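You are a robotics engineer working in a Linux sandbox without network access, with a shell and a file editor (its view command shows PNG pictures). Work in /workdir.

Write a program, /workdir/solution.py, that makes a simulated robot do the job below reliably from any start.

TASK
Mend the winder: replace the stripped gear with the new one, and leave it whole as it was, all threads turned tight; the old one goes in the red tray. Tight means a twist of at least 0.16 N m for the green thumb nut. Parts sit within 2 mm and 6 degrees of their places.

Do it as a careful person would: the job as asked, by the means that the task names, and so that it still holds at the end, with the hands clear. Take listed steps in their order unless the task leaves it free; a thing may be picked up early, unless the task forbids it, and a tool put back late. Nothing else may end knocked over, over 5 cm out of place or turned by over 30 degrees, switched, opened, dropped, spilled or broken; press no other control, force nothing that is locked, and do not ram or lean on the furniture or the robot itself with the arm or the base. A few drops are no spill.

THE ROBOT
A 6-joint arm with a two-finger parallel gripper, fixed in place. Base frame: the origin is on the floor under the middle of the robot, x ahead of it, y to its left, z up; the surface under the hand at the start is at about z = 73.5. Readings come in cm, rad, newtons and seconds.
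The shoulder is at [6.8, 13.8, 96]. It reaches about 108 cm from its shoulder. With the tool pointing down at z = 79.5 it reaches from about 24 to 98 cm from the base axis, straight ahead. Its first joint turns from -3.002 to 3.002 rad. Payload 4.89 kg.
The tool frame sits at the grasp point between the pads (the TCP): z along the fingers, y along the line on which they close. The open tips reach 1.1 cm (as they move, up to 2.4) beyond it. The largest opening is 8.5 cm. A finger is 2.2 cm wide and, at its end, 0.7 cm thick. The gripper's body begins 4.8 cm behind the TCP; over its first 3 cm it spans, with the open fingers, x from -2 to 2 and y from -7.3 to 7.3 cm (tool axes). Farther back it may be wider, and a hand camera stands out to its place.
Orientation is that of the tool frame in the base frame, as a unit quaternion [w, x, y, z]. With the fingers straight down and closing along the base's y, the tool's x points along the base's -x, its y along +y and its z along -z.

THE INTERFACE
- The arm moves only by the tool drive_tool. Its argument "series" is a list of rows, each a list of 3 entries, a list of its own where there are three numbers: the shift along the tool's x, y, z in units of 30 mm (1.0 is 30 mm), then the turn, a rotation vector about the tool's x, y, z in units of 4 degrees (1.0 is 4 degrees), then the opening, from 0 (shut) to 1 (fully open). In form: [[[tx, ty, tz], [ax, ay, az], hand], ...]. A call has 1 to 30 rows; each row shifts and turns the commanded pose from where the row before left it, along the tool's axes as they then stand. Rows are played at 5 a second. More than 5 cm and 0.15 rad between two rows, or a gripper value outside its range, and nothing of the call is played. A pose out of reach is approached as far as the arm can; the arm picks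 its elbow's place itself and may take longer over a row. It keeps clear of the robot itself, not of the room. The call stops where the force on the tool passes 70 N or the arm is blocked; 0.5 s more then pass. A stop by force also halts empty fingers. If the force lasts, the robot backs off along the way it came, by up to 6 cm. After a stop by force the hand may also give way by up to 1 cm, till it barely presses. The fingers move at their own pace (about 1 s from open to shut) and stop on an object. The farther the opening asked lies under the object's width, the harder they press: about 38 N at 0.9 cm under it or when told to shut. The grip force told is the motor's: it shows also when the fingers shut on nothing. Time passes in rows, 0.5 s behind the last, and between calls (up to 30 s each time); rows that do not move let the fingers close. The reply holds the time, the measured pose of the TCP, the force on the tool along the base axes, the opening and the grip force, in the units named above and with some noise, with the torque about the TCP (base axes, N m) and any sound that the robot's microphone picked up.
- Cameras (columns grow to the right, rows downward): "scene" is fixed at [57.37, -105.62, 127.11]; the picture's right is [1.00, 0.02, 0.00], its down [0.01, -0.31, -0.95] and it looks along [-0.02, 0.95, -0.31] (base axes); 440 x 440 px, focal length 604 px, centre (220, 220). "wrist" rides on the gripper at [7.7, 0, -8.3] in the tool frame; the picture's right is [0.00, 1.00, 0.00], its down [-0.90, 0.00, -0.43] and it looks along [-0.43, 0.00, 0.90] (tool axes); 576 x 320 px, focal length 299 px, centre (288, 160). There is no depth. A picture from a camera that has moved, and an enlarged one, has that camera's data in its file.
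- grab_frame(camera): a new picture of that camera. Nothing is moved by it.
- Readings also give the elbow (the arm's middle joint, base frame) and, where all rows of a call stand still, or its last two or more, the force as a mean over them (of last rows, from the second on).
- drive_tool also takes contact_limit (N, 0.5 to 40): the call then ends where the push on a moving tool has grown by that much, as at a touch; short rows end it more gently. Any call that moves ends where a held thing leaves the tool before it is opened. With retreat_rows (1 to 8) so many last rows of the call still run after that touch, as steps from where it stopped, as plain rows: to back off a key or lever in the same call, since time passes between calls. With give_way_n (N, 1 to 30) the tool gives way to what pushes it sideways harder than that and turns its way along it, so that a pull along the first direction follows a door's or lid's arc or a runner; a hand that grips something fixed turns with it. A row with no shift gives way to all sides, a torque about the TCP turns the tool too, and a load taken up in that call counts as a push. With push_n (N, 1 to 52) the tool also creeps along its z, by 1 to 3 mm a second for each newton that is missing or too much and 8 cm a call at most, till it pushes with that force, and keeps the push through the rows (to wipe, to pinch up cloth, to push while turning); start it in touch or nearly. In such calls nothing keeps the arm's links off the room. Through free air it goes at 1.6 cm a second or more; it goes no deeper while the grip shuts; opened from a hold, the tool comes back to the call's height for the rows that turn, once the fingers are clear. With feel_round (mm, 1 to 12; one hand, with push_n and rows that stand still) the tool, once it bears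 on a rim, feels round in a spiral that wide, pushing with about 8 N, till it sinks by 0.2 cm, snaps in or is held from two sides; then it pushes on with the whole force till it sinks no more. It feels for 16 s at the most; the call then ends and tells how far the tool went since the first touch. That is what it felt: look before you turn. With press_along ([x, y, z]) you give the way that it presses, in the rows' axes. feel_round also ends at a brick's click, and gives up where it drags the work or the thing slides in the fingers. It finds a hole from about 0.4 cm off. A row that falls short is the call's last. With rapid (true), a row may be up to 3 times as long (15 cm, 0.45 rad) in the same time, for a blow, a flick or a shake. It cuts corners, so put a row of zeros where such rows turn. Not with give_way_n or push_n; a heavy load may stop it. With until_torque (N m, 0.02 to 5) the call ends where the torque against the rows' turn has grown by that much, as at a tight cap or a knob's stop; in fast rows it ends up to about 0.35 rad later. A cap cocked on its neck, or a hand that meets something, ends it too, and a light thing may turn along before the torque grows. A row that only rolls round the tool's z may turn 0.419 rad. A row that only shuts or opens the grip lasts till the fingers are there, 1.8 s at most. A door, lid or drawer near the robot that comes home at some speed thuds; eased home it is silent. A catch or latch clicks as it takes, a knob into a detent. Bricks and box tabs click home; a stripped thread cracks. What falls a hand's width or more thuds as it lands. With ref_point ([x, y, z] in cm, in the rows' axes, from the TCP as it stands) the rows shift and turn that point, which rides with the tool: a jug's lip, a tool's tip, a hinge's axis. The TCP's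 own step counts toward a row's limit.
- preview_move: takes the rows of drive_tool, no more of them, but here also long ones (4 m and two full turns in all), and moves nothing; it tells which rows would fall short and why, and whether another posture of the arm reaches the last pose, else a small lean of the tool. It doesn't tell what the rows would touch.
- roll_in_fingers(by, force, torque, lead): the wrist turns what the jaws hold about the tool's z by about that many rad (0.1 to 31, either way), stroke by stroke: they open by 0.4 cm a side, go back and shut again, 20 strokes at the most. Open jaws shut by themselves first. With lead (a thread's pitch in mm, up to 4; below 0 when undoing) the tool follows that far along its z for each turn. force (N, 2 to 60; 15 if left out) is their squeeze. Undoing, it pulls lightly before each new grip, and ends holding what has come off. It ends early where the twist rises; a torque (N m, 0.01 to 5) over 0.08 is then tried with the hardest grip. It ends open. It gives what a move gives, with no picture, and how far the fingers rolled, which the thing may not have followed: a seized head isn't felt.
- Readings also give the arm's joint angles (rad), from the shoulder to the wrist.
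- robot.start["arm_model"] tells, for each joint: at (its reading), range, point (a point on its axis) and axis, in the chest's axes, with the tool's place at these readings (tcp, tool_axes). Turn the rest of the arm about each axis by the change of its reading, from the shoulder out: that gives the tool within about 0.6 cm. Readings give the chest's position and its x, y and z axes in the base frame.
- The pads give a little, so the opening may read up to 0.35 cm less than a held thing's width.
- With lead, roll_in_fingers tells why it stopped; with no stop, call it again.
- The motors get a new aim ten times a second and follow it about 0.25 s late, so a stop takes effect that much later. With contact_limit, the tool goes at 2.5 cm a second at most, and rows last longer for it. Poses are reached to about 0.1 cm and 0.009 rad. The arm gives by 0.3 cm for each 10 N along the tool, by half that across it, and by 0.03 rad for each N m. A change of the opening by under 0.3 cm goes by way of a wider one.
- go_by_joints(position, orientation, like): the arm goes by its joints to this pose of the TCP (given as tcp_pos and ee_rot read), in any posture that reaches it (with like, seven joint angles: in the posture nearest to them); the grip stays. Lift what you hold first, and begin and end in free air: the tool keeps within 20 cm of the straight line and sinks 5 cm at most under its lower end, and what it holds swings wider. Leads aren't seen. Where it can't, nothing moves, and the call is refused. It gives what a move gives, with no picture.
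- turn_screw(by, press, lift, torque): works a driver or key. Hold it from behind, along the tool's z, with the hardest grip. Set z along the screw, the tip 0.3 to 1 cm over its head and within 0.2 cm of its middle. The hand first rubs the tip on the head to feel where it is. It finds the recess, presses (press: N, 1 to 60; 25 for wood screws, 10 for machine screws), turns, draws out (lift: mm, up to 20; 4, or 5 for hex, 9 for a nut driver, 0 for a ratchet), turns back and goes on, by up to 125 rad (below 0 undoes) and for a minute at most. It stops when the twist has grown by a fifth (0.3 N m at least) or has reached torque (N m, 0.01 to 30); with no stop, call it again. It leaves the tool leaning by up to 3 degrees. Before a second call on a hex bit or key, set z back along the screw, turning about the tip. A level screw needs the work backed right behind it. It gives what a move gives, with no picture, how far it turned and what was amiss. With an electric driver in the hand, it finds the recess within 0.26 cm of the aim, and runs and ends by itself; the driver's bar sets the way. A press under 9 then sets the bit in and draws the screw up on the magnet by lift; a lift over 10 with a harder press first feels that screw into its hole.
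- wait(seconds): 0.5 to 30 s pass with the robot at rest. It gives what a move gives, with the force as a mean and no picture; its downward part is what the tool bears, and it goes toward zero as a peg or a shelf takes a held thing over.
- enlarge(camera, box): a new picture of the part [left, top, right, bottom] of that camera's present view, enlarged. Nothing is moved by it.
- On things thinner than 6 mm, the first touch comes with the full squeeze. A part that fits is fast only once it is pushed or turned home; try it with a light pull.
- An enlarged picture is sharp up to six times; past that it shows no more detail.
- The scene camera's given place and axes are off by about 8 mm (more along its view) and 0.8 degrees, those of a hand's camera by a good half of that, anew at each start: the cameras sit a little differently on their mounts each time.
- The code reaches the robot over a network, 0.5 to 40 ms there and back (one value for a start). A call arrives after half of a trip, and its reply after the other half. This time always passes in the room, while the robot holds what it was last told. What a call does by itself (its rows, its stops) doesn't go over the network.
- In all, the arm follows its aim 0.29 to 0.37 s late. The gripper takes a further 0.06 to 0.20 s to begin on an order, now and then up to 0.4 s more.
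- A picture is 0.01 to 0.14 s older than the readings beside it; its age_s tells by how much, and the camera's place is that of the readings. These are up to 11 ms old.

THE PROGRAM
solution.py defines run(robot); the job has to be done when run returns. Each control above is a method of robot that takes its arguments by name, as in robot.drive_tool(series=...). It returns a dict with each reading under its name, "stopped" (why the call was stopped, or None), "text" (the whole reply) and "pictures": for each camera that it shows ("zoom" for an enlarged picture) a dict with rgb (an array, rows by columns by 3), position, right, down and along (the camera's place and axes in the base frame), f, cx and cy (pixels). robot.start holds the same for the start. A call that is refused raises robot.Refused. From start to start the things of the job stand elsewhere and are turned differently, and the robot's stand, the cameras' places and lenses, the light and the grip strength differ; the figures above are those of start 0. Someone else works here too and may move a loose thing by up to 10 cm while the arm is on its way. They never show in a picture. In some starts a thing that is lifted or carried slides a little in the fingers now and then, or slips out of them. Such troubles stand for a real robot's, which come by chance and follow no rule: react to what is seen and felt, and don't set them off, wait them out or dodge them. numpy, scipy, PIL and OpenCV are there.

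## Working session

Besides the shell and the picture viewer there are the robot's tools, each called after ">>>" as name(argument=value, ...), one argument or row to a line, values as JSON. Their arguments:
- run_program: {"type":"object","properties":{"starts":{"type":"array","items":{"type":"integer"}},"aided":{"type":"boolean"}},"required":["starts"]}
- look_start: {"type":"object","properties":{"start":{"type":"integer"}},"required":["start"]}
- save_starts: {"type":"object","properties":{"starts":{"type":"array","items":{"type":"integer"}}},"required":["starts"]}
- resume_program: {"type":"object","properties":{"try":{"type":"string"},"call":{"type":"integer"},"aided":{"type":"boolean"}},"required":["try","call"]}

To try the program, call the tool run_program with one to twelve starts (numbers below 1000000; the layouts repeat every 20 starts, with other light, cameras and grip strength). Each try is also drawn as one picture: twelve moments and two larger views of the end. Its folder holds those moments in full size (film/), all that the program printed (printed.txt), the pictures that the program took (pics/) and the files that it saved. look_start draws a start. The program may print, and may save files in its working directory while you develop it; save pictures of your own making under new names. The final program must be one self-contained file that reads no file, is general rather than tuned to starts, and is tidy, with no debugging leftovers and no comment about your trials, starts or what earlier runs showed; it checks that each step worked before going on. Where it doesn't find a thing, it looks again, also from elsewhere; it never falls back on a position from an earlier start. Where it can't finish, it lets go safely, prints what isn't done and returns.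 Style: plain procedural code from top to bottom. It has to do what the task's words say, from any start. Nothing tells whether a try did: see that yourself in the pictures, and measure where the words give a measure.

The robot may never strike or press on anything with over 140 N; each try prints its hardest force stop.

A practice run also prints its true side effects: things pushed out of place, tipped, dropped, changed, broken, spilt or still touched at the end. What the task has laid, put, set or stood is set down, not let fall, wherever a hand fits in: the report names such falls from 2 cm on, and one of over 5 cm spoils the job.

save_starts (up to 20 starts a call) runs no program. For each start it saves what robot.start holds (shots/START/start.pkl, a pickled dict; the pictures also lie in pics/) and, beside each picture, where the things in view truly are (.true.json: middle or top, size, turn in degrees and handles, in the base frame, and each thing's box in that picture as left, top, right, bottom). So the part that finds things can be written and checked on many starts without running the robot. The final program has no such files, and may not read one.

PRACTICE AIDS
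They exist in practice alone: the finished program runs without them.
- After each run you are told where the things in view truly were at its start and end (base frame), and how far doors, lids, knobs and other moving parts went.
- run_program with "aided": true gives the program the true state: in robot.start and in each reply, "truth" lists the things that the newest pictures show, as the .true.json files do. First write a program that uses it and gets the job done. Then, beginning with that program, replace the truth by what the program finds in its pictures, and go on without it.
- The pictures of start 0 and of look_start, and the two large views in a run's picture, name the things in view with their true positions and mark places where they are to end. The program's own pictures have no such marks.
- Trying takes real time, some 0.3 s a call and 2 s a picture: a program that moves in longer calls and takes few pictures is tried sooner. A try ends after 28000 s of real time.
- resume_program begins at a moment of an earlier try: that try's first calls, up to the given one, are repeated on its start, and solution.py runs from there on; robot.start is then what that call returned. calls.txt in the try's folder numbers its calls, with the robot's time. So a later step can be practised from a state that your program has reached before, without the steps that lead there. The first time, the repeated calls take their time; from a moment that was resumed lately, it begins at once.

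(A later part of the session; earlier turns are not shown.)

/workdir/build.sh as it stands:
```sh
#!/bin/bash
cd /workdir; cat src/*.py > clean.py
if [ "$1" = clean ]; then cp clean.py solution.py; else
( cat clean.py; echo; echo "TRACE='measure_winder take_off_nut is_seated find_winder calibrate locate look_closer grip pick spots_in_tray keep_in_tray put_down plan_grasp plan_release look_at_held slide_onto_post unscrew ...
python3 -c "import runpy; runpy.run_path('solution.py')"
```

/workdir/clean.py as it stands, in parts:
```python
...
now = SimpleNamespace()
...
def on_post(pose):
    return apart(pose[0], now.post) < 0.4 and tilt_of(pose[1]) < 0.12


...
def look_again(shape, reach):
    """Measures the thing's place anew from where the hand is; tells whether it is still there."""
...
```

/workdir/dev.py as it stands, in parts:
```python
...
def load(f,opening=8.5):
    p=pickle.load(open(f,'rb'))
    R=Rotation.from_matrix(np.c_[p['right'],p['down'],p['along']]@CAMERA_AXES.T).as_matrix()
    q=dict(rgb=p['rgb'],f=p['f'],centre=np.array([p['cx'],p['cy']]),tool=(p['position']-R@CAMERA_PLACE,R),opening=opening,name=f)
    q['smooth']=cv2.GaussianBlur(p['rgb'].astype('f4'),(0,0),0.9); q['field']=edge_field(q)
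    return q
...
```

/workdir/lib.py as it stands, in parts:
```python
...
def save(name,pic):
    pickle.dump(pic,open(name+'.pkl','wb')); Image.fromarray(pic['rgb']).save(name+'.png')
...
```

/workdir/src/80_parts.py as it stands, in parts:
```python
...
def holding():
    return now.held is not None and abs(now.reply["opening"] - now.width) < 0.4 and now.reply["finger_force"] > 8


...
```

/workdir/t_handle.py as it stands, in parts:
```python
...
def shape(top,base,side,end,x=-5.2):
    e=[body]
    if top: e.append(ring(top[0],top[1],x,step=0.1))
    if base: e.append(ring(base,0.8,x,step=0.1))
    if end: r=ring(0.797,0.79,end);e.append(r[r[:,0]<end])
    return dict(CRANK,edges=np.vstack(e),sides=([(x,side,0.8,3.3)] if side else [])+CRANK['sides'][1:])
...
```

```bash
cd /workdir && sed -n 900,1311p clean_v4.py
```

```text
    set_opening(FULL_OPENING)
    look_from(now.post, now.front, 25, 10)
    picture = take_picture(middle_of(part, seat), 0.7 * part["radius"] + 1.5)
    pose, score = best_fit([picture], part, spun(part, seat), 0.0, 0.08, ON_POST, rise=1.0)
    return pose if score > 0.4 else None


def is_seated(part):
    """Whether the part is seen on the post, at its own height and turned as it was."""
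    pose = fit_on_post(part)
    return (pose is not None and abs(pose[0][2] - seat_of(part)[0][2]) < 0.2
            and (part is NUT or abs(wrap(yaw_of(pose[1]) - now.key, part["period"])) < 0.07))


# ---------------------------------------------------------------- choosing where the hand goes

def is_clear(pose, opening, part):
    """Whether the hand, at this pose, keeps off the table, the winder and the other things."""
    points = placed(pose, hand_points(opening))
    others = [(now.places[shape["name"]], shape["solids"]) for shape in LOOSE
              if shape is not part and shape["name"] in now.places]
    return points[:, 2].min() > now.table + 0.05 and not any(
        inside(placed(inverse(at), points), solids, 0.25).any() for at, solids in others + [(now.plate, BARE_WINDER)])


def awkwardness(pose, opening):
    """Grows as the hand turns its camera from the robot's side, leans back, or nears what stands behind the winder."""
    place, axes = pose
    points = placed(pose, hand_points(opening))
    overhang = (behind_post(points) - 0.3 * (points[:, 2] - now.table)).max() - max(behind_post(place) + 3, 10)
    return (0.03 * abs(wrap(tool_yaw(axes) - now.facing)) + 0.1 * max(0.0, -axes[:, 2] @ heading(now.facing))
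            + 2 * max(0.0, overhang))


def first_in_reach(ways):
    """The first of these ways whose tool pose the arm can reach; None if there is none."""
    failed = []
    for way in ways:
        wrist = way.pose[0] - 25 * way.pose[1][:, 2]
        if all(np.linalg.norm(wrist - other) > 4 for other in failed):
            if in_reach(way.pose):
                return way
            failed.append(wrist)
    return None


def plan_grasp(part):
    """A way to grip the part as it lies: the usual one, or else the one that lets the hand right it best."""
    at = now.places[part["name"]]
    ways = []
    for rank, (x, z, width, depth, sides) in enumerate(part["grips"]):
        point = placed(at, np.array([x, 0, z]))
        for side, pitch in product(sides, np.arange(-12, 12) * np.pi / 12):
            axes = at[1] @ side @ turn([0, pitch, 0])
            awkward = awkwardness((point - tip_reach(width) * axes[:, 2], axes), width)
            if lean_of(axes) > MOST_LEAN or awkward > 12:
                continue
            misses = sum(apart(point, place) < 3 and np.linalg.norm(turn_between(axes, tried)) < 0.4
                         for place, tried in now.misses)
            cost = (lean_of(at[1].T @ axes) ** 2 + lean_of(axes) ** 2 + 2 * axes[2, 1] ** 2
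                    + 0.2 * bool(pitch or rank) + 0.1 * rank + 0.2 * misses ** 2 + awkward)
            for aside, share, spare in product((0, 0.6, -0.6), (1, 0.6, 0.1), (2.0, 0.9)):
                place = point + axes @ [aside, 0, share * depth - tip_reach(width)]
                ways.append(SimpleNamespace(pose=(place, axes), width=width, opening=width + spare,
                                            cost=cost + 0.2 * abs(aside) + 0.25 * (1 - share) ** 2 + 0.3 * (2 - spare)))

    def fits(way):
        return all(is_clear(way.pose, opening, part)
                   and not inside(placed(compose(inverse(at), way.pose), hand_points(opening)), part["solids"]).any()
                   for opening in (way.width + 0.3, way.opening))

    return first_in_reach(filter(fits, sorted(ways, key=lambda way: way.cost)))


def plan_release(part, spot):
    """A way to stand the held part on the spot, as upright as the hand allows."""
    ways = []
    for yaw in yaw_of(now.plate[1]) + np.arange(0, 2 * np.pi, np.pi if part is CRANK else np.pi / 12):
        along = (turn_z(yaw) @ now.grip[1].T)[:, 2]
        hinge, slant = heading(bearing_of(along) + np.pi / 2), np.arccos(np.clip(-along[2], -1, 1))
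        for lean in np.arange(min(slant, MOST_LEAN), -0.01, -0.06):
            axes = turn(hinge * (slant - lean)) @ turn_z(yaw)
            at_origin = np.zeros(3), axes
            place = spot - at_height(middle_of(part, at_origin), lowest_of(part, at_origin))
            for gap in (0, 0.4, 0.8):
                pose = tool_for((place + gap * UP, axes))
                cost = 10 * (slant - lean) + 2 * gap + awkwardness(pose, now.width)
                ways.append(SimpleNamespace(pose=pose, cost=cost))
    return first_in_reach(way for way in sorted(ways, key=lambda way: way.cost)
                          if all(is_clear(way.pose, now.width + more, part) for more in (0, 1.6)))


# ---------------------------------------------------------------- handling the parts

def holding():
    return now.held is not None and abs(now.reply["opening"] - now.width) < 0.4 and now.reply["finger_force"] > 8


def held_pose():
    return compose(tool(), now.grip)


def tool_for(pose):
    """The tool's pose that brings the held part to this pose."""
    return compose(pose, inverse(now.grip))


def over_seat(part):
    return held_pose()[0][2] - seat_of(part)[0][2]


def track():
    """Notes where the held part is now; tells whether it is still held."""
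    if now.held is not None:
        now.places[now.held["name"]] = held_pose()
    return holding()


def let_go():
    """Opens the fingers a little, draws them out and rises clear."""
    set_opening(max(now.reply["opening"], now.width) + 1.6)
    now.held = None
    place, axes = tool()
    if lean_of(axes) > 0.1:
        move((place - 2.5 * axes[:, 2], axes), 0.8, contact_limit=20)
    go_to_height(max(tool()[0][2] + 2, now.table + CARRY_HEIGHT + 3.2), 1.5, contact_limit=20)


def grip(part):
    """Comes down on the part, looks once more, and shuts the fingers on it; tells whether they hold it.

    A part that this look misses, though it was found at the same place after the last try, is only hidden.
    """
    way = plan_grasp(part)
    if way is None:
        raise Trouble(f"the fingers cannot get at the {part['name']}")
    at = now.places[part["name"]]
    on_part = compose(inverse(at), way.pose)
    forward = way.pose[1][:, 2]
    short = tip_reach(way.width) + 1.2 - ((placed(at, part["edges"][:, :3]) - way.pose[0]) @ forward).min()
    found_again = any(apart(place, way.pose[0]) < 2 for place, _ in now.misses)
    now.misses.append(way.pose)
    now.width = way.width
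    set_opening(way.opening)
    if not travel((way.pose[0] - short * forward, way.pose[1])):
        return False
    if not (on_post(at) or look_again(part, 0.5) or found_again):
        return False
    at = now.places[part["name"]]
    place, axes = compose(at, on_part)
    settle((place - short * forward, axes), 0.12)
    if move((place - 0.15 * forward, axes), 0.4, contact_limit=6):
        settle((place, axes))
    elif (place - tool()[0]) @ forward < 0.7:
        move((tool()[0] - 0.12 * forward, axes), 0.1)
    else:
        return False
    set_opening(way.width - 1.2)
    now.held, now.grip = part, compose(inverse(tool()), at)
    now.grip[0][1] = inverse(on_part)[0][1]
    return holding()


def lift():
    """Raises the held part until it is clear of the winder; tells whether it came along."""
    rise = now.table + CARRY_HEIGHT - lowest_of(now.held, held_pose())
    return go_to_height(tool()[0][2] + max(rise, 0), 0.5, contact_limit=20) and holding()


def look_at_held(part):
    """Measures how the part sits in the fingers; tells whether it is there and well held."""
    if not holding():
        return False
    picture = take_picture(middle_of(part, held_pose()), 0.6 * part["radius"] + 2.0)
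    poses = spun(part, compose(picture["tool"], now.grip), 0.8 if part is not CRANK else 0.5, 0.08)
    fit, score = best_fit([picture], part, poses, 0.42, 0.06, IN_FINGERS)
    if score < 0.45:
        pads = placed(picture["tool"], np.array([0, 0, 1.5]))
        slides = [(turn(picture["tool"][1][:, 1] * swing), 0) for swing in np.arange(-0.32, 0.33, 0.08)]
        slides += [(np.eye(3), drop) for drop in np.arange(-0.6, 2.5, 0.3)]
        poses = [(pads + R @ (place - pads) - drop * UP, R @ axes) for R, drop in slides for place, axes in poses[::2]]
        fit, score = best_of([(fit, score), best_fit([picture], part, poses, 0.6, 0.1, IN_FINGERS, rise=0.2)])
    if score < 0.35:
        return False
    now.grip = compose(inverse(picture["tool"]), fit)
    return True


def hangs_true(part):
    """Whether the held part is upright in its usual grip."""
    _, z, width, depth, _ = part["grips"][0]
    place, axes = now.grip
    return (now.width == width and lean_of(axes) < 0.12 and place[2] < tip_reach(width) + z - depth + 0.35
            and np.linalg.norm(place[:2]) < (0.25 if part is NUT else 0.5))


def put_down(part, spots):
    """Lowers the held part on the first spot that will do and lets go; tells whether it stands upright there.

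    A touch too high means that something is in the way, unless the next spot is touched at the same height.
    """
    touch = np.inf
    for spot in spots:
        way = plan_release(part, spot) if holding() else None
        if way is None:
            continue
        place, axes = way.pose
        if travel((place + 1.2 * UP, axes), 2.0) and holding():
            move((place - 1.2 * UP, axes), 0.08, contact_limit=4)
        before, touch = touch, tool()[0][2]
        if track() and (touch < place[2] + 0.8 or abs(touch - before) < 0.2):
            pose = held_pose()
            now.places[part["name"]] = at_height(pose[0], spot[2]), pose[1]
            let_go()
            return tilt_of(pose[1]) < 0.12 and look_again(part, 1.0)
    if holding():
        raise Trouble(f"there is no room to set the {part['name']} down")
    let_go()
    return False


def roll_nut(direction, **options):
    """Turns the nut with the fingers for as long as one call lasts."""
    now.reply = now.robot.roll_in_fingers(by=31 * direction, lead=PITCH_MM * direction, **options)


def unscrew_nut():
    """Turns the gripped nut off its thread; tells whether it is in the fingers then."""
    for _ in range(6):
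        roll_nut(-1, force=30)
        if holding() or now.reply["opening"] < 1:
            break
    return holding()


def pick(part):
    """Grips the part where it was last seen and lifts it; tells whether that worked."""
    on_thread = part is NUT and on_post(now.places[part["name"]])
    if grip(part) and (not on_thread or unscrew_nut()) and lift():
        now.misses.clear()
        if hangs_true(part):
            look_at_held(part)
        return True
    let_go()
    return False


def bring_over_post(part, yaw):
    """Holds the part upright just over the post's tip; tells whether it is still well held."""
    move(tool_for((now.post + CARRY_HEIGHT * UP, turn_z(yaw))), 2.0)
    for _ in range(4):
        before = now.grip
        if not (track() and look_at_held(part) and hangs_true(part)):
            return False
        moved = np.linalg.norm(before[0] - now.grip[0]) + 2 * np.linalg.norm(turn_between(before[1], now.grip[1]))
        settle(tool_for((now.post + (POST_TIP + 0.8) * UP, turn_z(yaw))), 0.04)
        if moved < 0.12:
            break
    return True


def twist_held(angle, rise=0.0):
    place, axes = held_pose()
    move(tool_for((place + rise * UP, turn_z(angle) @ axes)), 0.1)


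def slide_onto_post(part):
    """Lowers the held part down the post, feeling past what catches; tells whether it got to its seat."""
    yaw = now.key if part is CRANK else yaw_of(tool_down(now.facing) @ now.grip[1])
    if not bring_over_post(part, yaw + wrap(now.key - yaw, part["period"])):
        return False
    for twist in (0, 0, 0.05, -0.1, 0.15, -0.2):
        if twist:
            twist_held(twist, 0.15)
        go_to_height(tool()[0][2] - over_seat(part) - 0.3, 0.2, contact_limit=5)
        if holding() and over_seat(part) > 0.3:
            drive([row()] * 10, push_n=8, feel_round=3)
        if holding() and over_seat(part) > 0.3 and look_at_held(part):
            twist_held(wrap(now.key - yaw_of(held_pose()[1]), part["period"]), 0.15)
        if not holding() or over_seat(part) < 0.3:
            break
    if not (holding() and over_seat(part) < 0.3):
        return False
    if look_at_held(part) and abs(error := wrap(now.key - yaw_of(held_pose()[1]), part["period"])) > 0.025:
        twist_held(error)
    return holding()


def screw_on_nut():
    """Sets the held nut on the post's tip and turns it home; tells whether it got tight."""
    if not bring_over_post(NUT, yaw_of(tool_down(now.facing) @ now.grip[1])):
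        return False
    go_to_height(tool()[0][2] - 1.4, 0.08, contact_limit=4)
    drive([row()] * 6, push_n=4)
    for _ in range(2):
        if holding() and held_pose()[0][2] > now.table + POST_TIP - 0.25:
            drive([row()] * 10, push_n=6, feel_round=3)
    if not (track() and held_pose()[0][2] < now.table + POST_TIP - 0.25):
        return False
    now.held = None
    for _ in range(6):
        roll_nut(1, force=20, torque=NUT_TORQUE)
        if now.reply["stopped"]:
            break
    return "rose to the torque" in (now.reply["stopped"] or "")


# ---------------------------------------------------------------- the job

def measure_winder():
    """Finds the winder, calibrates the camera on it, and notes how its crank stands."""
    plate = find_winder()
    bearing = bearing_of(plate[0])
    now.front = bearing + wrap(yaw_of(plate[1]) + np.pi / 2 - bearing, np.pi)
    now.facing = (now.front + bearing) / 2
    now.plate = calibrate(plate)
    now.post, now.table, now.key = now.plate[0], now.plate[0][2], yaw_of(now.plate[1])
    survey()
    learn_table_colour()
    crank = fit_on_post(CRANK)
    if crank is not None:
        now.key = yaw_of(crank[1])
    now.places = {part["name"]: seat_of(part) for part in (OLD_GEAR, DRUM, CRANK, NUT)}


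def take_off(part):
    """Takes the part off the post and stands it on the table."""
    survey()
    for _ in range(TRIES):
        if pick(part) and put_down(part, free_spots(part)):
            return
        locate(part)
    raise Trouble(f"the {part['name']} could not be set aside")


def spots_in_tray(part):
    """Carries the part over the tray; gives the middle of the tray's floor if it is still there."""
    if not hangs_true(part):
        return []
    place = at_height(now.places[TRAY["name"]][0], now.table + CARRY_HEIGHT)
    travel((place + hang_of(tool()[1]) * UP, tool_down(now.facing)), 2.0)
    if not (track() and look_again(TRAY, 1.5)):
        return []
    return [at_height(now.places[TRAY["name"]][0], now.table + TRAY["floor"])]


def in_tray(part):
    middle = middle_of(part, now.places[part["name"]])
    return (abs(placed(inverse(now.places[TRAY["name"]]), middle)) < [4.5, 3.5, 2.6]).all()


def put_in_tray(part):
    """Lays the part in the tray; one that slips into it is set down anew, if the fingers can get at it."""
    for _ in range(TRIES):
        locate(TRAY)
        if in_tray(part) and plan_grasp(part) is None:
            return
        if pick(part) and put_down(part, spots_in_tray(part) + free_spots(part)) and in_tray(part):
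            return
        locate(part)
    raise Trouble(f"the {part['name']} could not be laid in the tray")


def put_on(part):
    """Fetches the part and seats it on the post."""
    for _ in range(TRIES):
        locate(part)
        if not pick(part):
            continue
        if hangs_true(part) and (screw_on_nut() if part is NUT else slide_onto_post(part)):
            now.places[part["name"]] = seat_of(part)
            let_go()
            if is_seated(part):
                return
        elif holding() and lift():
            put_down(part, free_spots(part))
        else:
            let_go()
    raise Trouble(f"the {part['name']} did not go on")


def keep_in_tray(part):
    """Makes sure that the part still lies in the tray."""
    locate(TRAY)
    locate(part)
    if not in_tray(part):
        put_in_tray(part)


def give_up():
    """Lowers what is held until it rests, lets go and rises clear."""
    if holding():
        go_to_height(now.table, 0.3, contact_limit=4)
    let_go()


def run(robot):
    now.__dict__.update(robot=robot, reply=robot.start, hand=1.0, held=None, width=0.0, mount=np.zeros(6),
                        balance=np.ones(3), table=TABLE_ABOUT, places={}, misses=[])
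    steps = [("find the winder", measure_winder, ())]
    steps += [(f"take off the {part['name']}", take_off, (part,)) for part in (NUT, CRANK, DRUM)]
    steps += [("lay the stripped gear in the red tray", put_in_tray, (OLD_GEAR,))]
    steps += [(f"put on the {part['name']}", put_on, (part,)) for part in (NEW_GEAR, DRUM, CRANK)]
    steps += [("screw the thumb nut tight", put_on, (NUT,)), ("check the red tray", keep_in_tray, (OLD_GEAR,))]
    for k, (_, step, arguments) in enumerate(steps):
        try:
            step(*arguments)
        except (Trouble, robot.Refused) as reason:
            print(f"Stopped: {reason}. Not done: {'; '.join(words for words, _, _ in steps[k:])}.")
            give_up()
            return
    print("The winder is mended and the stripped gear lies in the red tray.")
```

```bash
cd /workdir && python3 - <<'E'
p='src/80_parts.py'
s=open(p).read()
a='''    """Opens the fingers a little, draws them out and rises clear."""
'''
b=a+'''    if now.held is not None and not holding():
        print(f"The {now.held['name']} is not in the fingers as it should be.")
'''
assert s.count(a)==1
s=s.replace(a,b)
a='''    if not (on_post(at) or look_again(part, 0.5) or found_again):
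        return False
'''
b='''    if not (on_post(at) or look_again(part, 0.5) or found_again):
        print(f"The {part['name']} is no longer where it was seen.")
        return False
'''
assert s.count(a)==1
s=s.replace(a,b)
open(p,'w').write(s)
E
./build.sh && cat debug.py && cat lg.sh && ls runs | tail -20
```

```text
# ================= development logging
import pickle as _pk, time as _time
from PIL import Image as _Im
np.set_printoptions(precision=2, suppress=True, linewidth=200)
_D = SimpleNamespace(n=0, depth=0, truth={}, seen={})
def _fmt(v):
    if isinstance(v, dict): return v.get('name', 'pic')
    if isinstance(v, tuple) and len(v) == 2 and isinstance(v[1], np.ndarray) and v[1].shape == (3, 3):
        return '<%s y%.1f t%.1f>' % (np.round(v[0], 2), np.degrees(yaw_of(v[1])), np.degrees(tilt_of(v[1])))
    if isinstance(v, (tuple, list)): return '(' + ' '.join(_fmt(x) for x in v[:4]) + ')'
    if isinstance(v, SimpleNamespace): return 'way %s lean %.0f cost %.2f w %s' % (_fmt(v.pose), np.degrees(lean_of(v.pose[1])), v.cost, getattr(v, 'width', ''))
    if isinstance(v, float): return '%.2f' % v
    return str(v)
_LOG = open('log.txt', 'w', buffering=1)
def _log(*a): print('  ' * _D.depth + ' '.join(str(x) for x in a), file=_LOG)
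def _trace(name):
    f = globals()[name]
    def g(*a, **k):
        _log('>', name, _fmt(a), 't=%s call=%d' % (now.reply['clock'], _D.calls)); _D.depth += 1
        if _D.depth <= 2: _pk.dump({q: _strip(v) if q == 'overview' else v for q, v in now.__dict__.items() if q != 'robot' and q != 'reply'}, open('state%03d.pkl' % _D.calls, 'wb'))
        try: r = f(*a, **k)
        finally: _D.depth -= 1
        _log('<', name, _fmt(r)); return r
    globals()[name] = g
_TN = {'thumb nut': 'green thumb nut', 'crank': 'hand crank', 'drum': 'string drum'}
_D.quiet = 0
def _strip(p): return {q: v for q, v in p.items() if q not in ('smooth', 'field')}
def _true(shape):
    tr = _D.truth.get(_TN.get(shape['name'], shape['name']))
    return tr, 'TRUE %s foot %s y%s t%s' % (tr['centre'], tr['foot_top_z'][0], tr['yaw'], tr['tilt']) if tr else ''
def _logged(name):
    f = globals()[name]
    def g(pictures, shape, *a, **k):
        t = _time.time(); _D.quiet += 1
        try: r = f(pictures, shape, *a, **k)
        finally: _D.quiet -= 1
        if _D.quiet: return r
        _D.n += 1; tr, words = _true(shape)
        _log('fit%03d' % _D.n, name[4:] if name != 'best_fit' else '', shape['name'], _fmt(r[0]), 'score %.2f' % r[1], '%.1fs' % (_time.time() - t), words)
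        _pk.dump(dict(pictures=[_strip(p) for p in pictures], fn=name, name=shape['name'], a=a if name != 'best_fit' or len(a[0]) < 200 else None, k=k, result=r, mount=now.mount, balance=now.balance,
                      truth=tr, table=now.table, post=getattr(now, 'post', None)), open('fit%03d.pkl' % _D.n, 'wb'))
        return r
    globals()[name] = g
for _n in ('best_fit', 'fit_upright', 'fit_tumbled'): _logged(_n)
def _watch(r):
    w, x, y, z = r['ee_rot']; T = np.array(r['tcp_pos']), Rotation.from_quat([x, y, z, w]).as_matrix()
    for t in r.get('truth', []):
        if 'centre' not in t or 'yaw' not in t or t['name'] == 'wheelset': continue
        c = np.array(t['centre'], float); near = now.held is not None and _TN.get(now.held['name'], now.held['name']) == t['name'] and np.linalg.norm(c - T[0]) < 5 and r['finger_force'] > 8
        v = (near, T[1].T @ (c - T[0]) if near else c, wrap(np.radians(t['yaw']) - (tool_yaw(T[1]) if near else 0)), t.get('tilt', 0), c)
        o = _D.seen.get(t['name'])
        if o is not None and (o[0] and not near and np.linalg.norm(o[4] - c) > 0.5 or o[0] == near and (np.linalg.norm(o[1] - v[1]) > 0.2 or abs(wrap(o[2] - v[2])) > 0.05 or abs(o[3] - v[3]) > 1.5)):
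            _log('!!#%d' % _D.calls, t['name'], 'in hand' if near else 'MOVED', o[1], '->', v[1], 'yaw %.0f->%.0f' % (np.degrees(o[2]), np.degrees(v[2])), 'tilt', o[3], v[3])
        _D.seen[t['name']] = v
class _Spy:
    def __init__(s, r): s.r = r; s.start = r.start; s.Refused = r.Refused
    def __getattr__(s, name):
        def call(**k):
            r = getattr(s.r, name)(**k); _D.calls += 1
            if name in ('grab_frame', 'enlarge'): _D.truth = {t['name']: t for t in r.get('truth', []) if 'centre' in t}
            if 'tcp_pos' in r: _watch(r)
            if 'tcp_pos' in r:
                extra = [l for l in r['text'].split('\n') if l.split(':')[0] not in ('clock', 'tcp_pos', 'ee_rot', 'wrist_force', 'wrist_torque', 'opening', 'finger_force', 'joint angles', 'elbow', 'chest position', 'chest axes', "joints allow a turn about the tool's z of", 'mean force')]
                opts = {q: v for q, v in k.items() if q != 'series'}
                if extra or opts or np.linalg.norm(r['wrist_force']) > 4:
                    _log('#%d' % _D.calls, name, opts, r['tcp_pos'], 'F', r.get('mean force', r['wrist_force']), 'T', r['wrist_torque'], 'open', r['opening'], r['finger_force'], [e[:110] for e in extra])
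            return r
        return call
for _n in TRACE:
    if _n in globals(): _trace(_n)
_run = run
def run(robot):
    _D.calls = 0; t = _time.time()
    try: _run(_Spy(robot))
    finally:
        print('mount', now.mount[:3], np.degrees(now.mount[3:]), 'post', getattr(now, 'post', None), 'real s', round(_time.time() - t))
#!/bin/bash
# condensed log
grep -vE "^\s*(< (grip True|look_at_held True|bring_over_post True|pick True|put_down True|is_seated True|slide_onto_post True|tray_is_there True|unscrew_nut True|look_closer|locate|take_off|put_on|put_in_tray|calibrate|find_winder|measure|keep|screw_on_nut True)|> (grip|plan_|look_at_held|is_seated|bring_over_post|look_closer|calibrate|find_winder|tray_is))" $1/log.txt | grep -v "fit0..  winder" | grep -vE "#[0-9]+ drive_tool \{'contact_limit': (6|10|20)\}.*\[\]$" | sed -E "s/drive_tool //; s/'stopped in row ([0-9]+): the force on the tool changed[^']*'/TOUCH\1/; s/contact_limit/cl/; s/the tool went since the first touch/went/; s/: it sank and bears again[^']*/ SANK/; s/ T \[[^]]*\]//; s/  +/ /g; s/roll_in_fingers \{[^}]*\}/roll/" | cut -c1-170
020_start5
020_start6
020_start7
020_start9
021_start12
022_start11
023_start2
024_start0
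025_start36
025_start37
025_start38
025_start39
025_start40
025_start41
025_start42
025_start43
025_start44
025_start45
025_start46
025_start47
```

>>> run_program(
  starts=[100,101,102,103,104,105,106,107,108,109,110,111],
  aided=true,
)

```text
start 100: the program ran to its end; ended at 983 s after 356 calls; force stops 0; side effects: none; picture: runs/026_start100/film.png
truly, at the start (base frame, cm): new gear middle [73.4, -8.7, 74.8], turned -101.0 degrees; string drum middle [56.4, 2.7, 80.5], turned -45.0 degrees; hand crank middle [56.1, 3.0, 83.6], turned -45.0 degrees; green thumb nut middle [56.4, 2.7, 83.5], turned -45.0 degrees; stripped gear middle [56.4, 2.7, 77.8], turned -45.0 degrees; red tray top [47.9, 25.3, 73.9], turned -45.0 degrees; red tray middle [47.9, 25.3, 74.9], turned -45.0 degrees
truly, at the end (base frame, cm): new gear middle [56.4, 2.7, 77.8], turned -135.0 degrees; string drum middle [56.4, 2.7, 80.5], turned -45.0 degrees; hand crank middle [56.0, 3.0, 83.6], turned -45.0 degrees; green thumb nut middle [56.4, 2.7, 83.5], turned -52.0 degrees; stripped gear middle [48.0, 25.3, 75.2], turned -45.0 degrees; red tray top [47.9, 25.3, 73.9], turned -45.0 degrees; red tray middle [47.9, 25.3, 74.9], turned -45.0 degrees; winder leaflet middle [73.6, 26.3, 86.8], turned -49.0 degrees
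The winder is mended and the stripped gear lies in the red tray.
mount [ 0.24  0.08 -0.12] [0.34 0.3  0.12] post [56.43  2.69 73.51] real s 1062

start 101: the program ran to its end; ended at 957 s after 360 calls; force stops 0; side effects: none; picture: runs/026_start101/film.png
truly, at the start (base frame, cm): new gear middle [84.7, -22.8, 74.8], turned -139.0 degrees; string drum middle [70.6, -11.5, 80.5], turned -45.0 degrees; hand crank middle [70.3, -11.2, 83.6], turned -45.0 degrees; green thumb nut middle [70.6, -11.5, 83.5], turned -45.0 degrees; stripped gear middle [70.6, -11.5, 77.8], turned -45.0 degrees; red tray top [62.1, 11.2, 73.9], turned -45.0 degrees; red tray middle [62.1, 11.2, 74.9], turned -45.0 degrees
truly, at the end (base frame, cm): new gear middle [70.6, -11.4, 77.8], turned -136.0 degrees; string drum middle [70.6, -11.4, 80.5], turned -47.0 degrees; hand crank middle [70.4, -11.2, 83.6], turned -46.0 degrees; green thumb nut middle [70.6, -11.5, 83.5], turned -34.0 degrees; stripped gear middle [62.0, 11.2, 75.2], turned -30.0 degrees; red tray top [62.1, 11.2, 73.9], turned -45.0 degrees; red tray middle [62.1, 11.2, 74.9], turned -45.0 degrees; winder leaflet middle [90.4, -2.5, 86.8], turned -46.0 degrees
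The winder is mended and the stripped gear lies in the red tray.
mount [-0.41 -0.55 -0.14] [ 0.36 -0.12  0.26] post [ 70.59 -11.45  73.54] real s 1015

start 102: the program ran to its end; ended at 1054 s after 415 calls; force stops 0; side effects: none; picture: runs/026_start102/film.png
truly, at the start (base frame, cm): new gear middle [100.6, -29.9, 74.8], turned 46.0 degrees; string drum middle [81.2, -0.8, 80.5], turned -45.0 degrees; hand crank middle [80.9, -0.6, 83.6], turned -45.0 degrees; green thumb nut middle [81.2, -0.8, 83.5], turned -45.0 degrees; stripped gear middle [81.2, -0.8, 77.8], turned -45.0 degrees; red tray top [72.7, 21.8, 73.9], turned -45.0 degrees; red tray middle [72.7, 21.8, 74.9], turned -45.0 degrees
truly, at the end (base frame, cm): new gear middle [81.2, -0.9, 77.8], turned 44.0 degrees; string drum middle [81.2, -0.8, 80.5], turned -46.0 degrees; hand crank middle [80.8, -0.5, 83.6], turned -46.0 degrees; green thumb nut middle [81.2, -0.8, 83.5], turned -36.0 degrees; stripped gear middle [72.5, 21.8, 75.2], turned -45.0 degrees; red tray top [72.7, 21.8, 73.9], turned -45.0 degrees; red tray middle [72.7, 21.8, 74.9], turned -45.0 degrees; winder leaflet middle [100.9, 22.3, 86.8], turned -48.0 degrees
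The winder is mended and the stripped gear lies in the red tray.
mount [ 0.22 -0.21  0.33] [ 0.43  0.23 -0.14] post [81.2  -0.85 73.52] real s 1197

start 103: the program ran to its end; ended at 951 s after 362 calls; force stops 0; side effects: none; picture: runs/026_start103/film.png
truly, at the start (base frame, cm): new gear middle [85.4, -18.8, 74.8], turned 178.0 degrees; string drum middle [63.5, -4.4, 80.5], turned -45.0 degrees; hand crank middle [63.2, -4.1, 83.6], turned -45.0 degrees; green thumb nut middle [63.5, -4.4, 83.5], turned -45.0 degrees; stripped gear middle [63.5, -4.4, 77.8], turned -45.0 degrees; red tray top [55.0, 18.2, 73.9], turned -45.0 degrees; red tray middle [55.0, 18.2, 74.9], turned -45.0 degrees; winder leaflet middle [81.8, 18.7, 86.8], turned -50.0 degrees
truly, at the end (base frame, cm): new gear middle [63.5, -4.4, 77.8], turned -135.0 degrees; string drum middle [63.5, -4.4, 80.5], turned -46.0 degrees; hand crank middle [63.2, -4.1, 83.6], turned -45.0 degrees; green thumb nut middle [63.5, -4.4, 83.5], turned -33.0 degrees; stripped gear middle [55.1, 18.1, 75.2], turned -25.0 degrees; red tray top [55.0, 18.2, 73.9], turned -45.0 degrees; red tray middle [55.0, 18.2, 74.9], turned -45.0 degrees; winder leaflet middle [81.8, 18.7, 86.8], turned -50.0 degrees
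The winder is mended and the stripped gear lies in the red tray.
mount [ 0.21  0.03 -0.35] [ 0.01 -0.04  0.28] post [63.5  -4.4  73.53] real s 1017

start 104: the program ran to its end; ended at 1043 s after 409 calls; force stops 0; side effects: none; picture: runs/026_start104/film.png
truly, at the start (base frame, cm): new gear middle [83.5, 1.4, 74.8], turned -48.0 degrees; string drum middle [56.4, 2.7, 80.5], turned -45.0 degrees; hand crank middle [56.1, 3.0, 83.6], turned -45.0 degrees; green thumb nut middle [56.4, 2.7, 83.5], turned -45.0 degrees; stripped gear middle [56.4, 2.7, 77.8], turned -45.0 degrees; red tray top [47.9, 25.3, 73.9], turned -45.0 degrees
truly, at the end (base frame, cm): new gear middle [56.4, 2.7, 77.8], turned -46.0 degrees; string drum middle [56.4, 2.7, 80.5], turned -45.0 degrees; hand crank middle [56.1, 2.9, 83.6], turned -45.0 degrees; green thumb nut middle [56.4, 2.7, 83.5], turned -51.0 degrees; stripped gear middle [48.1, 25.3, 75.2], turned -45.0 degrees; red tray top [47.9, 25.3, 73.9], turned -45.0 degrees; red tray middle [47.9, 25.3, 74.9], turned -45.0 degrees; winder leaflet middle [72.6, 28.4, 86.8], turned -46.0 degrees
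The crank is no longer where it was seen.
The winder is mended and the stripped gear lies in the red tray.
mount [-0.51 -0.24  0.36] [-0.48  0.12 -0.36] post [56.47  2.67 73.58] real s 1236

start 105: the program ran to its end; ended at 1048 s after 398 calls; force stops 0; side effects: none; picture: runs/026_start105/film.png
truly, at the start (base frame, cm): new gear middle [74.2, -27.6, 74.8], turned -92.0 degrees; string drum middle [63.5, -4.4, 80.5], turned -45.0 degrees; hand crank middle [63.2, -4.1, 83.6], turned -45.0 degrees; green thumb nut middle [63.5, -4.4, 83.5], turned -45.0 degrees; stripped gear middle [63.5, -4.4, 77.8], turned -45.0 degrees; red tray top [55.0, 18.2, 73.9], turned -45.0 degrees; winder leaflet middle [84.6, 2.8, 86.8], turned -35.0 degrees; red tray middle [55.0, 18.2, 74.9], turned -45.0 degrees
truly, at the end (base frame, cm): new gear middle [63.5, -4.4, 77.8], turned -45.0 degrees; string drum middle [63.5, -4.4, 80.5], turned -45.0 degrees; hand crank middle [63.2, -4.1, 83.6], turned -45.0 degrees; green thumb nut middle [63.5, -4.4, 83.5], turned -24.0 degrees; stripped gear middle [55.0, 18.1, 75.2], turned -30.0 degrees; red tray top [55.0, 18.2, 73.9], turned -45.0 degrees; red tray middle [55.0, 18.2, 74.9], turned -45.0 degrees; winder leaflet middle [84.6, 2.8, 86.8], turned -35.0 degrees
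The thumb nut is no longer where it was seen.
The winder is mended and the stripped gear lies in the red tray.
mount [-0.2  -0.22  0.1 ] [ 0.12  0.16 -0.21] post [63.49 -4.4  73.49] real s 1138

start 106: the program ran to its end; ended at 1000 s after 368 calls; force stops 0; side effects: none; picture: runs/026_start106/film.png
truly, at the start (base frame, cm): new gear middle [65.8, -6.1, 74.8], turned -28.0 degrees; string drum middle [67.0, 6.2, 80.5], turned -45.0 degrees; hand crank middle [66.8, 6.5, 83.6], turned -45.0 degrees; green thumb nut middle [67.0, 6.2, 83.5], turned -45.0 degrees; stripped gear middle [67.0, 6.2, 77.8], turned -45.0 degrees; red tray top [58.5, 28.8, 73.9], turned -45.0 degrees; red tray middle [58.5, 28.8, 74.9], turned -45.0 degrees
truly, at the end (base frame, cm): new gear middle [67.1, 6.2, 77.8], turned -45.0 degrees; string drum middle [67.0, 6.2, 80.5], turned -45.0 degrees; hand crank middle [66.7, 6.5, 83.6], turned -45.0 degrees; green thumb nut middle [67.0, 6.2, 83.5], turned -48.0 degrees; stripped gear middle [58.5, 28.9, 75.2], turned -45.0 degrees; red tray top [58.5, 28.9, 73.9], turned -45.0 degrees; red tray middle [58.5, 28.9, 74.9], turned -45.0 degrees; winder leaflet middle [89.2, 15.8, 86.8], turned -53.0 degrees
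The winder is mended and the stripped gear lies in the red tray.
mount [-0.08 -0.48 -0.62] [-0.32  0.35  0.22] post [67.03  6.22 73.53] real s 1079

start 107: the program ran to its end; ended at 1026 s after 401 calls; force stops 0; side effects: none; picture: runs/026_start107/film.png
truly, at the start (base frame, cm): new gear middle [78.5, -15.0, 74.8], turned -9.0 degrees; string drum middle [67.0, -0.8, 80.5], turned -45.0 degrees; hand crank middle [66.8, -0.6, 83.6], turned -45.0 degrees; green thumb nut middle [67.0, -0.8, 83.5], turned -45.0 degrees; stripped gear middle [67.0, -0.8, 77.8], turned -45.0 degrees; red tray top [58.5, 21.8, 73.9], turned -45.0 degrees
truly, at the end (base frame, cm): new gear middle [67.1, -0.8, 77.8], turned -46.0 degrees; string drum middle [67.0, -0.8, 80.5], turned -136.0 degrees; hand crank middle [66.7, -0.6, 83.6], turned -46.0 degrees; green thumb nut middle [67.0, -0.8, 83.5], turned -30.0 degrees; stripped gear middle [58.5, 21.7, 75.2], turned -45.0 degrees; red tray top [58.5, 21.8, 73.9], turned -45.0 degrees; red tray middle [58.5, 21.8, 74.9], turned -45.0 degrees; winder leaflet middle [90.9, 18.5, 86.8], turned -42.0 degrees
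The drum is not in the fingers as it should be.
The winder is mended and the stripped gear lies in the red tray.
mount [ 0.18 -0.02 -0.72] [ 0.1  -0.11 -0.01] post [67.05 -0.85 73.53] real s 1153

start 108: the program ran to its end; ended at 1016 s after 408 calls; force stops 0; side effects: none; picture: runs/026_start108/film.png
truly, at the start (base frame, cm): new gear middle [99.4, -29.1, 74.8], turned 117.0 degrees; string drum middle [70.6, -4.4, 80.5], turned -45.0 degrees; hand crank middle [70.3, -4.1, 83.6], turned -45.0 degrees; green thumb nut middle [70.6, -4.4, 83.5], turned -45.0 degrees; stripped gear middle [70.6, -4.4, 77.8], turned -45.0 degrees; red tray top [62.1, 18.2, 73.9], turned -45.0 degrees; red tray middle [62.1, 18.2, 74.9], turned -45.0 degrees
truly, at the end (base frame, cm): new gear middle [70.6, -4.4, 77.8], turned 134.0 degrees; string drum middle [70.6, -4.4, 80.5], turned -46.0 degrees; hand crank middle [70.3, -4.0, 83.6], turned -45.0 degrees; green thumb nut middle [70.6, -4.4, 83.5], turned -24.0 degrees; stripped gear middle [62.1, 18.0, 75.2], turned -30.0 degrees; red tray top [62.1, 18.2, 73.9], turned -45.0 degrees; red tray middle [62.1, 18.2, 74.9], turned -45.0 degrees; winder leaflet middle [95.1, 12.7, 86.8], turned -50.0 degrees
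The winder is mended and the stripped gear lies in the red tray.
mount [-0.31 -0.25  0.93] [-0.28 -0.42 -0.46] post [70.58 -4.38 73.49] real s 1103

start 109: the program ran to its end; ended at 943 s after 360 calls; force stops 0; side effects: none; picture: runs/026_start109/film.png
truly, at the start (base frame, cm): new gear middle [61.9, -22.4, 74.8], turned -63.0 degrees; string drum middle [60.0, -0.8, 80.5], turned -45.0 degrees; hand crank middle [59.7, -0.6, 83.6], turned -45.0 degrees; green thumb nut middle [60.0, -0.8, 83.5], turned -45.0 degrees; stripped gear middle [60.0, -0.8, 77.8], turned -45.0 degrees; red tray top [51.5, 21.8, 73.9], turned -45.0 degrees
truly, at the end (base frame, cm): new gear middle [60.0, -0.9, 77.8], turned -46.0 degrees; string drum middle [60.0, -0.9, 80.5], turned -45.0 degrees; hand crank middle [59.7, -0.6, 83.6], turned -45.0 degrees; green thumb nut middle [60.0, -0.8, 83.5], turned -61.0 degrees; stripped gear middle [51.4, 21.7, 75.2], turned -45.0 degrees; red tray top [51.5, 21.8, 73.9], turned -45.0 degrees; red tray middle [51.5, 21.8, 74.9], turned -45.0 degrees; winder leaflet middle [80.0, 17.5, 86.8], turned -45.0 degrees
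The winder is mended and the stripped gear lies in the red tray.
mount [ 0.31 -0.   -1.14] [0.19 0.2  0.03] post [59.96 -0.86 73.57] real s 1028

start 110: the program ran to its end; ended at 1038 s after 395 calls; force stops 0; side effects: none; picture: runs/026_start110/film.png
truly, at the start (base frame, cm): new gear middle [93.8, 1.5, 74.8], turned -119.0 degrees; string drum middle [81.2, -0.8, 80.5], turned -45.0 degrees; hand crank middle [80.9, -0.6, 83.6], turned -45.0 degrees; green thumb nut middle [81.2, -0.8, 83.5], turned -45.0 degrees; stripped gear middle [81.2, -0.8, 77.8], turned -45.0 degrees; red tray top [72.7, 21.8, 73.9], turned -45.0 degrees; red tray middle [72.7, 21.8, 74.9], turned -45.0 degrees
truly, at the end (base frame, cm): new gear middle [81.2, -0.9, 77.8], turned -136.0 degrees; string drum middle [81.2, -0.9, 80.5], turned -45.0 degrees; hand crank middle [80.9, -0.7, 83.6], turned -45.0 degrees; green thumb nut middle [81.2, -0.8, 83.5], turned -65.0 degrees; stripped gear middle [72.7, 21.7, 75.2], turned -45.0 degrees; red tray top [72.7, 21.8, 73.9], turned -45.0 degrees; red tray middle [72.7, 21.8, 74.9], turned -45.0 degrees; winder leaflet middle [100.5, 20.0, 86.8], turned -44.0 degrees
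The thumb nut is no longer where it was seen.
The winder is mended and the stripped gear lies in the red tray.
mount [-0.14 -0.3   0.7 ] [-0.06 -0.07 -0.11] post [81.2  -0.87 73.57] real s 1136

start 111: the program ran to its end; ended at 1049 s after 411 calls; force stops 0; side effects: none; picture: runs/026_start111/film.png
truly, at the start (base frame, cm): new gear middle [86.4, -24.0, 74.8], turned -70.0 degrees; string drum middle [67.0, -7.9, 80.5], turned -45.0 degrees; hand crank middle [66.8, -7.6, 83.6], turned -45.0 degrees; green thumb nut middle [67.0, -7.9, 83.5], turned -45.0 degrees; stripped gear middle [67.0, -7.9, 77.8], turned -45.0 degrees; red tray top [58.5, 14.7, 73.9], turned -45.0 degrees
truly, at the end (base frame, cm): new gear middle [67.1, -7.9, 77.8], turned -45.0 degrees; string drum middle [67.0, -8.0, 80.5], turned -45.0 degrees; hand crank middle [66.7, -7.7, 83.6], turned -45.0 degrees; green thumb nut middle [67.0, -7.9, 83.5], turned -24.0 degrees; stripped gear middle [58.6, 14.5, 75.2], turned -30.0 degrees; red tray top [58.5, 14.7, 73.9], turned -45.0 degrees; red tray middle [58.5, 14.7, 74.9], turned -45.0 degrees; winder leaflet middle [89.1, 10.2, 86.8], turned -43.0 degrees
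The new gear is no longer where it was seen.
The winder is mended and the stripped gear lies in the red tray.
mount [ 0.5  -0.08 -0.59] [ 0.05 -0.21 -0.01] post [67.05 -7.94 73.49] real s 1199
```

```bash
cd /workdir && ./lg.sh runs/026_start107 | grep -n -iE "drum|!!" | head -80; ls runs/026_start107/pics | wc -l
```

```text
7: !!#50 green thumb nut MOVED [67. -0.8 83.5] -> [67. -0.8 83.8] yaw -45->-115 tilt 0 0
9: !!#51 green thumb nut MOVED [67. -0.8 83.8] -> [67. -0.8 84. ] yaw -115->-116 tilt 0 0
11: !!#52 green thumb nut MOVED [67. -0.8 84. ] -> [67. -0.8 84.3] yaw -116->-117 tilt 0 0
27:> take_off (drum) t=351.3 call=91
28: > pick (drum) t=357.5 call=96
30: fit022 drum <[67.03 -1.03 86.31] y-45.8 t1.1> score 0.52 1.5s TRUE [67.0, -1.0, 88.3] foot 86.3 y-46.0 t1
31: > put_down (drum ([56.09 7.29 73.53] [52.9 -1.54 73.53] [49.37 4.83 73.53] [50.09 11.9 73.53])) t=381.3 call=111
33: !!#113 string drum MOVED [ 0.11 -0.01 0.58] -> [50.7 13.9 75.5] yaw -75->-94 tilt 1 0
37: > locate (drum) t=389.7 call=117
38: fit023 upright drum <[50.75 13.95 73.46] y-2.6 t0.1> score 0.66 4.7s TRUE [50.7, 13.9, 75.5] foot 73.5 y-94.0 t0
39: fit024 tumbled drum <[50.76 13.95 73.46] y-3.5 t0.1> score 0.66 77.4s TRUE [50.7, 13.9, 75.5] foot 73.5 y-94.0 t0
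40: > pick (drum) t=403.5 call=131
42: fit025 drum <[50.72 13.89 73.53] y-3.1 t0.0> score 0.59 1.2s TRUE [50.7, 13.9, 75.5] foot 73.5 y-94.0 t0
43: fit026 drum <[50.71 13.88 86.11] y-5.4 t0.2> score 0.49 3.1s TRUE [50.7, 13.9, 88.2] foot 86.2 y-94.0 t0
44: > put_down (drum ([52.9 -1.54 73.53] [54.32 5.53 73.53] [47.6 3.06 73.53] [51.48 -8.61 73.53])) t=455.8 call=143
47: fit027 drum <[52.96 -1.5 73.53] y-13.7 t0.2> score 0.69 1.7s TRUE [53.0, -1.5, 75.5] foot 73.5 y-104.0 t0
75:> put_on (drum) t=631.4 call=239
76: > locate (drum) t=631.4 call=239
77: fit039 upright drum <[52.96 -1.49 73.45] y-13.6 t0.3> score 0.68 1.8s TRUE [53.0, -1.5, 75.5] foot 73.5 y-104.0 t0
78: > pick (drum) t=642.5 call=251
80: fit040 drum <[52.92 -1.54 73.53] y-13.4 t0.0> score 0.62 1.4s TRUE [53.0, -1.5, 75.5] foot 73.5 y-104.0 t0
81: fit041 drum <[53. -1.57 86.24] y-16.1 t0.2> score 0.51 1.0s TRUE [53.0, -1.6, 88.3] foot 86.3 y-104.0 t0
82: > slide_onto_post (drum) t=669.8 call=266
83: fit042 drum <[67.07 -0.84 86.29] y-41.8 t0.3> score 0.52 2.3s TRUE [67.1, -0.8, 88.3] foot 86.3 y-133.0 t0
84: fit043 drum <[67.08 -0.91 84.79] y-46.7 t0.2> score 0.54 1.5s TRUE [67.1, -0.9, 86.8] foot 84.8 y-138.0 t1
87: fit044 drum <[67. -0.81 78.46] y-46.3 t0.3> score 0.48 1.8s TRUE [67.0, -0.8, 80.5] foot 78.5 y-137.0 t0
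88: fit045 drum <[67.06 -0.83 78.48] y-47.6 t0.2> score 0.62 1.4s TRUE [67.1, -0.8, 80.5] foot 78.5 y-137.0 t0
114: !!#368 green thumb nut MOVED [67. -0.8 83.9] -> [67. -0.8 83.6] yaw -48->131 tilt 0 0
116: !!#369 green thumb nut MOVED [67. -0.8 83.6] -> [67. -0.8 83.5] yaw 131->-30 tilt 0 0
158
```

```bash
cd /workdir && ls shots | head; cat shots/0/pics/*wrist*.true.json 2>/dev/null | head -120
```

```text
0
1
10
11
12
13
14
15
16
17
{"time_s": 0.0, "things": [{"name": "new gear", "centre": [73.4, -8.7, 74.8], "size": [6.4, 6.4, 2.6], "yaw": -101.0, "tilt": 0, "foot_top_z": [73.5, 76.1], "box": [167, 200, 202, 231]}, {"name": "string drum", "centre": [56.4, 2.7, 80.5], "size": [4.2, 4.2, 4.0], "yaw": -45.0, "tilt": 0, "foot_top_z": [78.5, 82.5], "box": [215, 127, 248, 163]}, {"name": "hand crank", "centre": [56.1, 3.0, 83.6], "size": [11.2, 3.0, 3.4], "yaw": -45.0, "tilt": 0, "foot_top_z": [81.9, 85.3], "box": [202, 119, 261, 178]}, {"name": "green thumb nut", "centre": [56.4, 2.7, 83.5], "size": [2.6, 2.6, 1.5], "yaw": -45.0, "tilt": 0, "foot_top_z": [82.8, 84.3], "box": [217, 144, 238, 165]}, {"name": "stripped gear", "centre": [56.4, 2.7, 77.8], "size": [6.4, 6.4, 2.6], "yaw": -45.0, "tilt": 0, "foot_top_z": [76.5, 79.1], "box": [216, 118, 257, 154]}, {"name": "red tray", "top": [47.9, 25.3, 73.9], "size": [12.0, 10.0], "yaw": -45.0}, {"name": "red tray", "centre": [47.9, 25.3, 74.9], "size": [13.0, 11.0, 2.8], "yaw": -45.0, "tilt": 0, "foot_top_z": [73.5, 76.3], "box": [331, 18, 446, 133]}, {"name": "winder leaflet", "centre": [73.6, 26.3, 86.8], "size": [42.0, 19.3, 26.5], "yaw": -49.0, "tilt": 0, "foot_top_z": [73.5, 100.0], "box": [254, 108, 576, 320]}]}
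```

```bash
cd /workdir && cat ov.py | head -40; python3 - <<'E'
import pickle, numpy as np
from PIL import Image
ims=[]
for f in ['fit023','fit039','fit025','fit027']:
    d=pickle.load(open(f'runs/026_start107/{f}.pkl','rb'))
    for p in d['pictures']:
        ims.append(p['rgb'])
print([i.shape for i in ims])
h,w=ims[0].shape[:2]
W=3
sheet=np.zeros((h*3,w*3,3),np.uint8)
for k,i in enumerate(ims[:9]):
    i=np.array(Image.fromarray(i).resize((w,h)))
    sheet[k//3*h:(k//3+1)*h,k%3*w:(k%3+1)*w]=i
Image.fromarray(sheet).save('v/drum107.png')
E
```

```text
import sys,runpy,pickle,numpy as np,cv2
from PIL import Image
np.set_printoptions(precision=3,suppress=True,linewidth=170)
exec(open('/workdir/clean.py').read())
SH={s['name']:s for s in list(globals().values()) if isinstance(s,dict) and 'edges' in s}
def loadfit(f):
    d=pickle.load(open(f,'rb'));d.setdefault('pictures',[d.get('picture')]);now.mount=d['mount'];now.balance=d['balance'];now.table=d.get('table',73.5);now.post=d.get('post')
    for p in d['pictures']: p['smooth']=cv2.GaussianBlur(p['rgb'].astype('f4'),(0,0),0.9);p['field']=edge_field(p)
    return d
def overlay(p,items,k=1.0,text=''):
    im=cv2.resize(p['rgb'],None,fx=k,fy=k,interpolation=cv2.INTER_CUBIC)
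    for sh,pose in items:
        e=visible_edges(p,sh,pose)
        if len(e):
            for u,v in drawn(p,e,pose)[0]: cv2.circle(im,(int((u*k-.5)*16),int((v*k-.5)*16)),10,(255,255,0),-1,cv2.LINE_AA,4)
    cv2.putText(im,text,(3,12),0,0.45,(255,60,60),1); return im
def sheet(ims,cols,out='/workdir/v/a.png'):
    ims=list(ims)+[ims[0]*0]*(-len(ims)%cols)
    Image.fromarray(np.vstack([np.hstack(ims[i:i+cols]) for i in range(0,len(ims),cols)])).save(out)
if __name__=='__main__':
    ims=[]
    for f in sys.argv[3:]:
        d=loadfit(f);ims+=[overlay(p,[(SH[d['name']],d['result'][0])],float(sys.argv[2]),f.replace('runs/','')+' %.2f'%d['result'][1]) for p in d['pictures']]
    sheet(ims,int(sys.argv[1]))
[(320, 576, 3), (320, 576, 3), (320, 576, 3), (320, 576, 3), (320, 576, 3), (320, 576, 3), (320, 576, 3), (320, 576, 3)]
```

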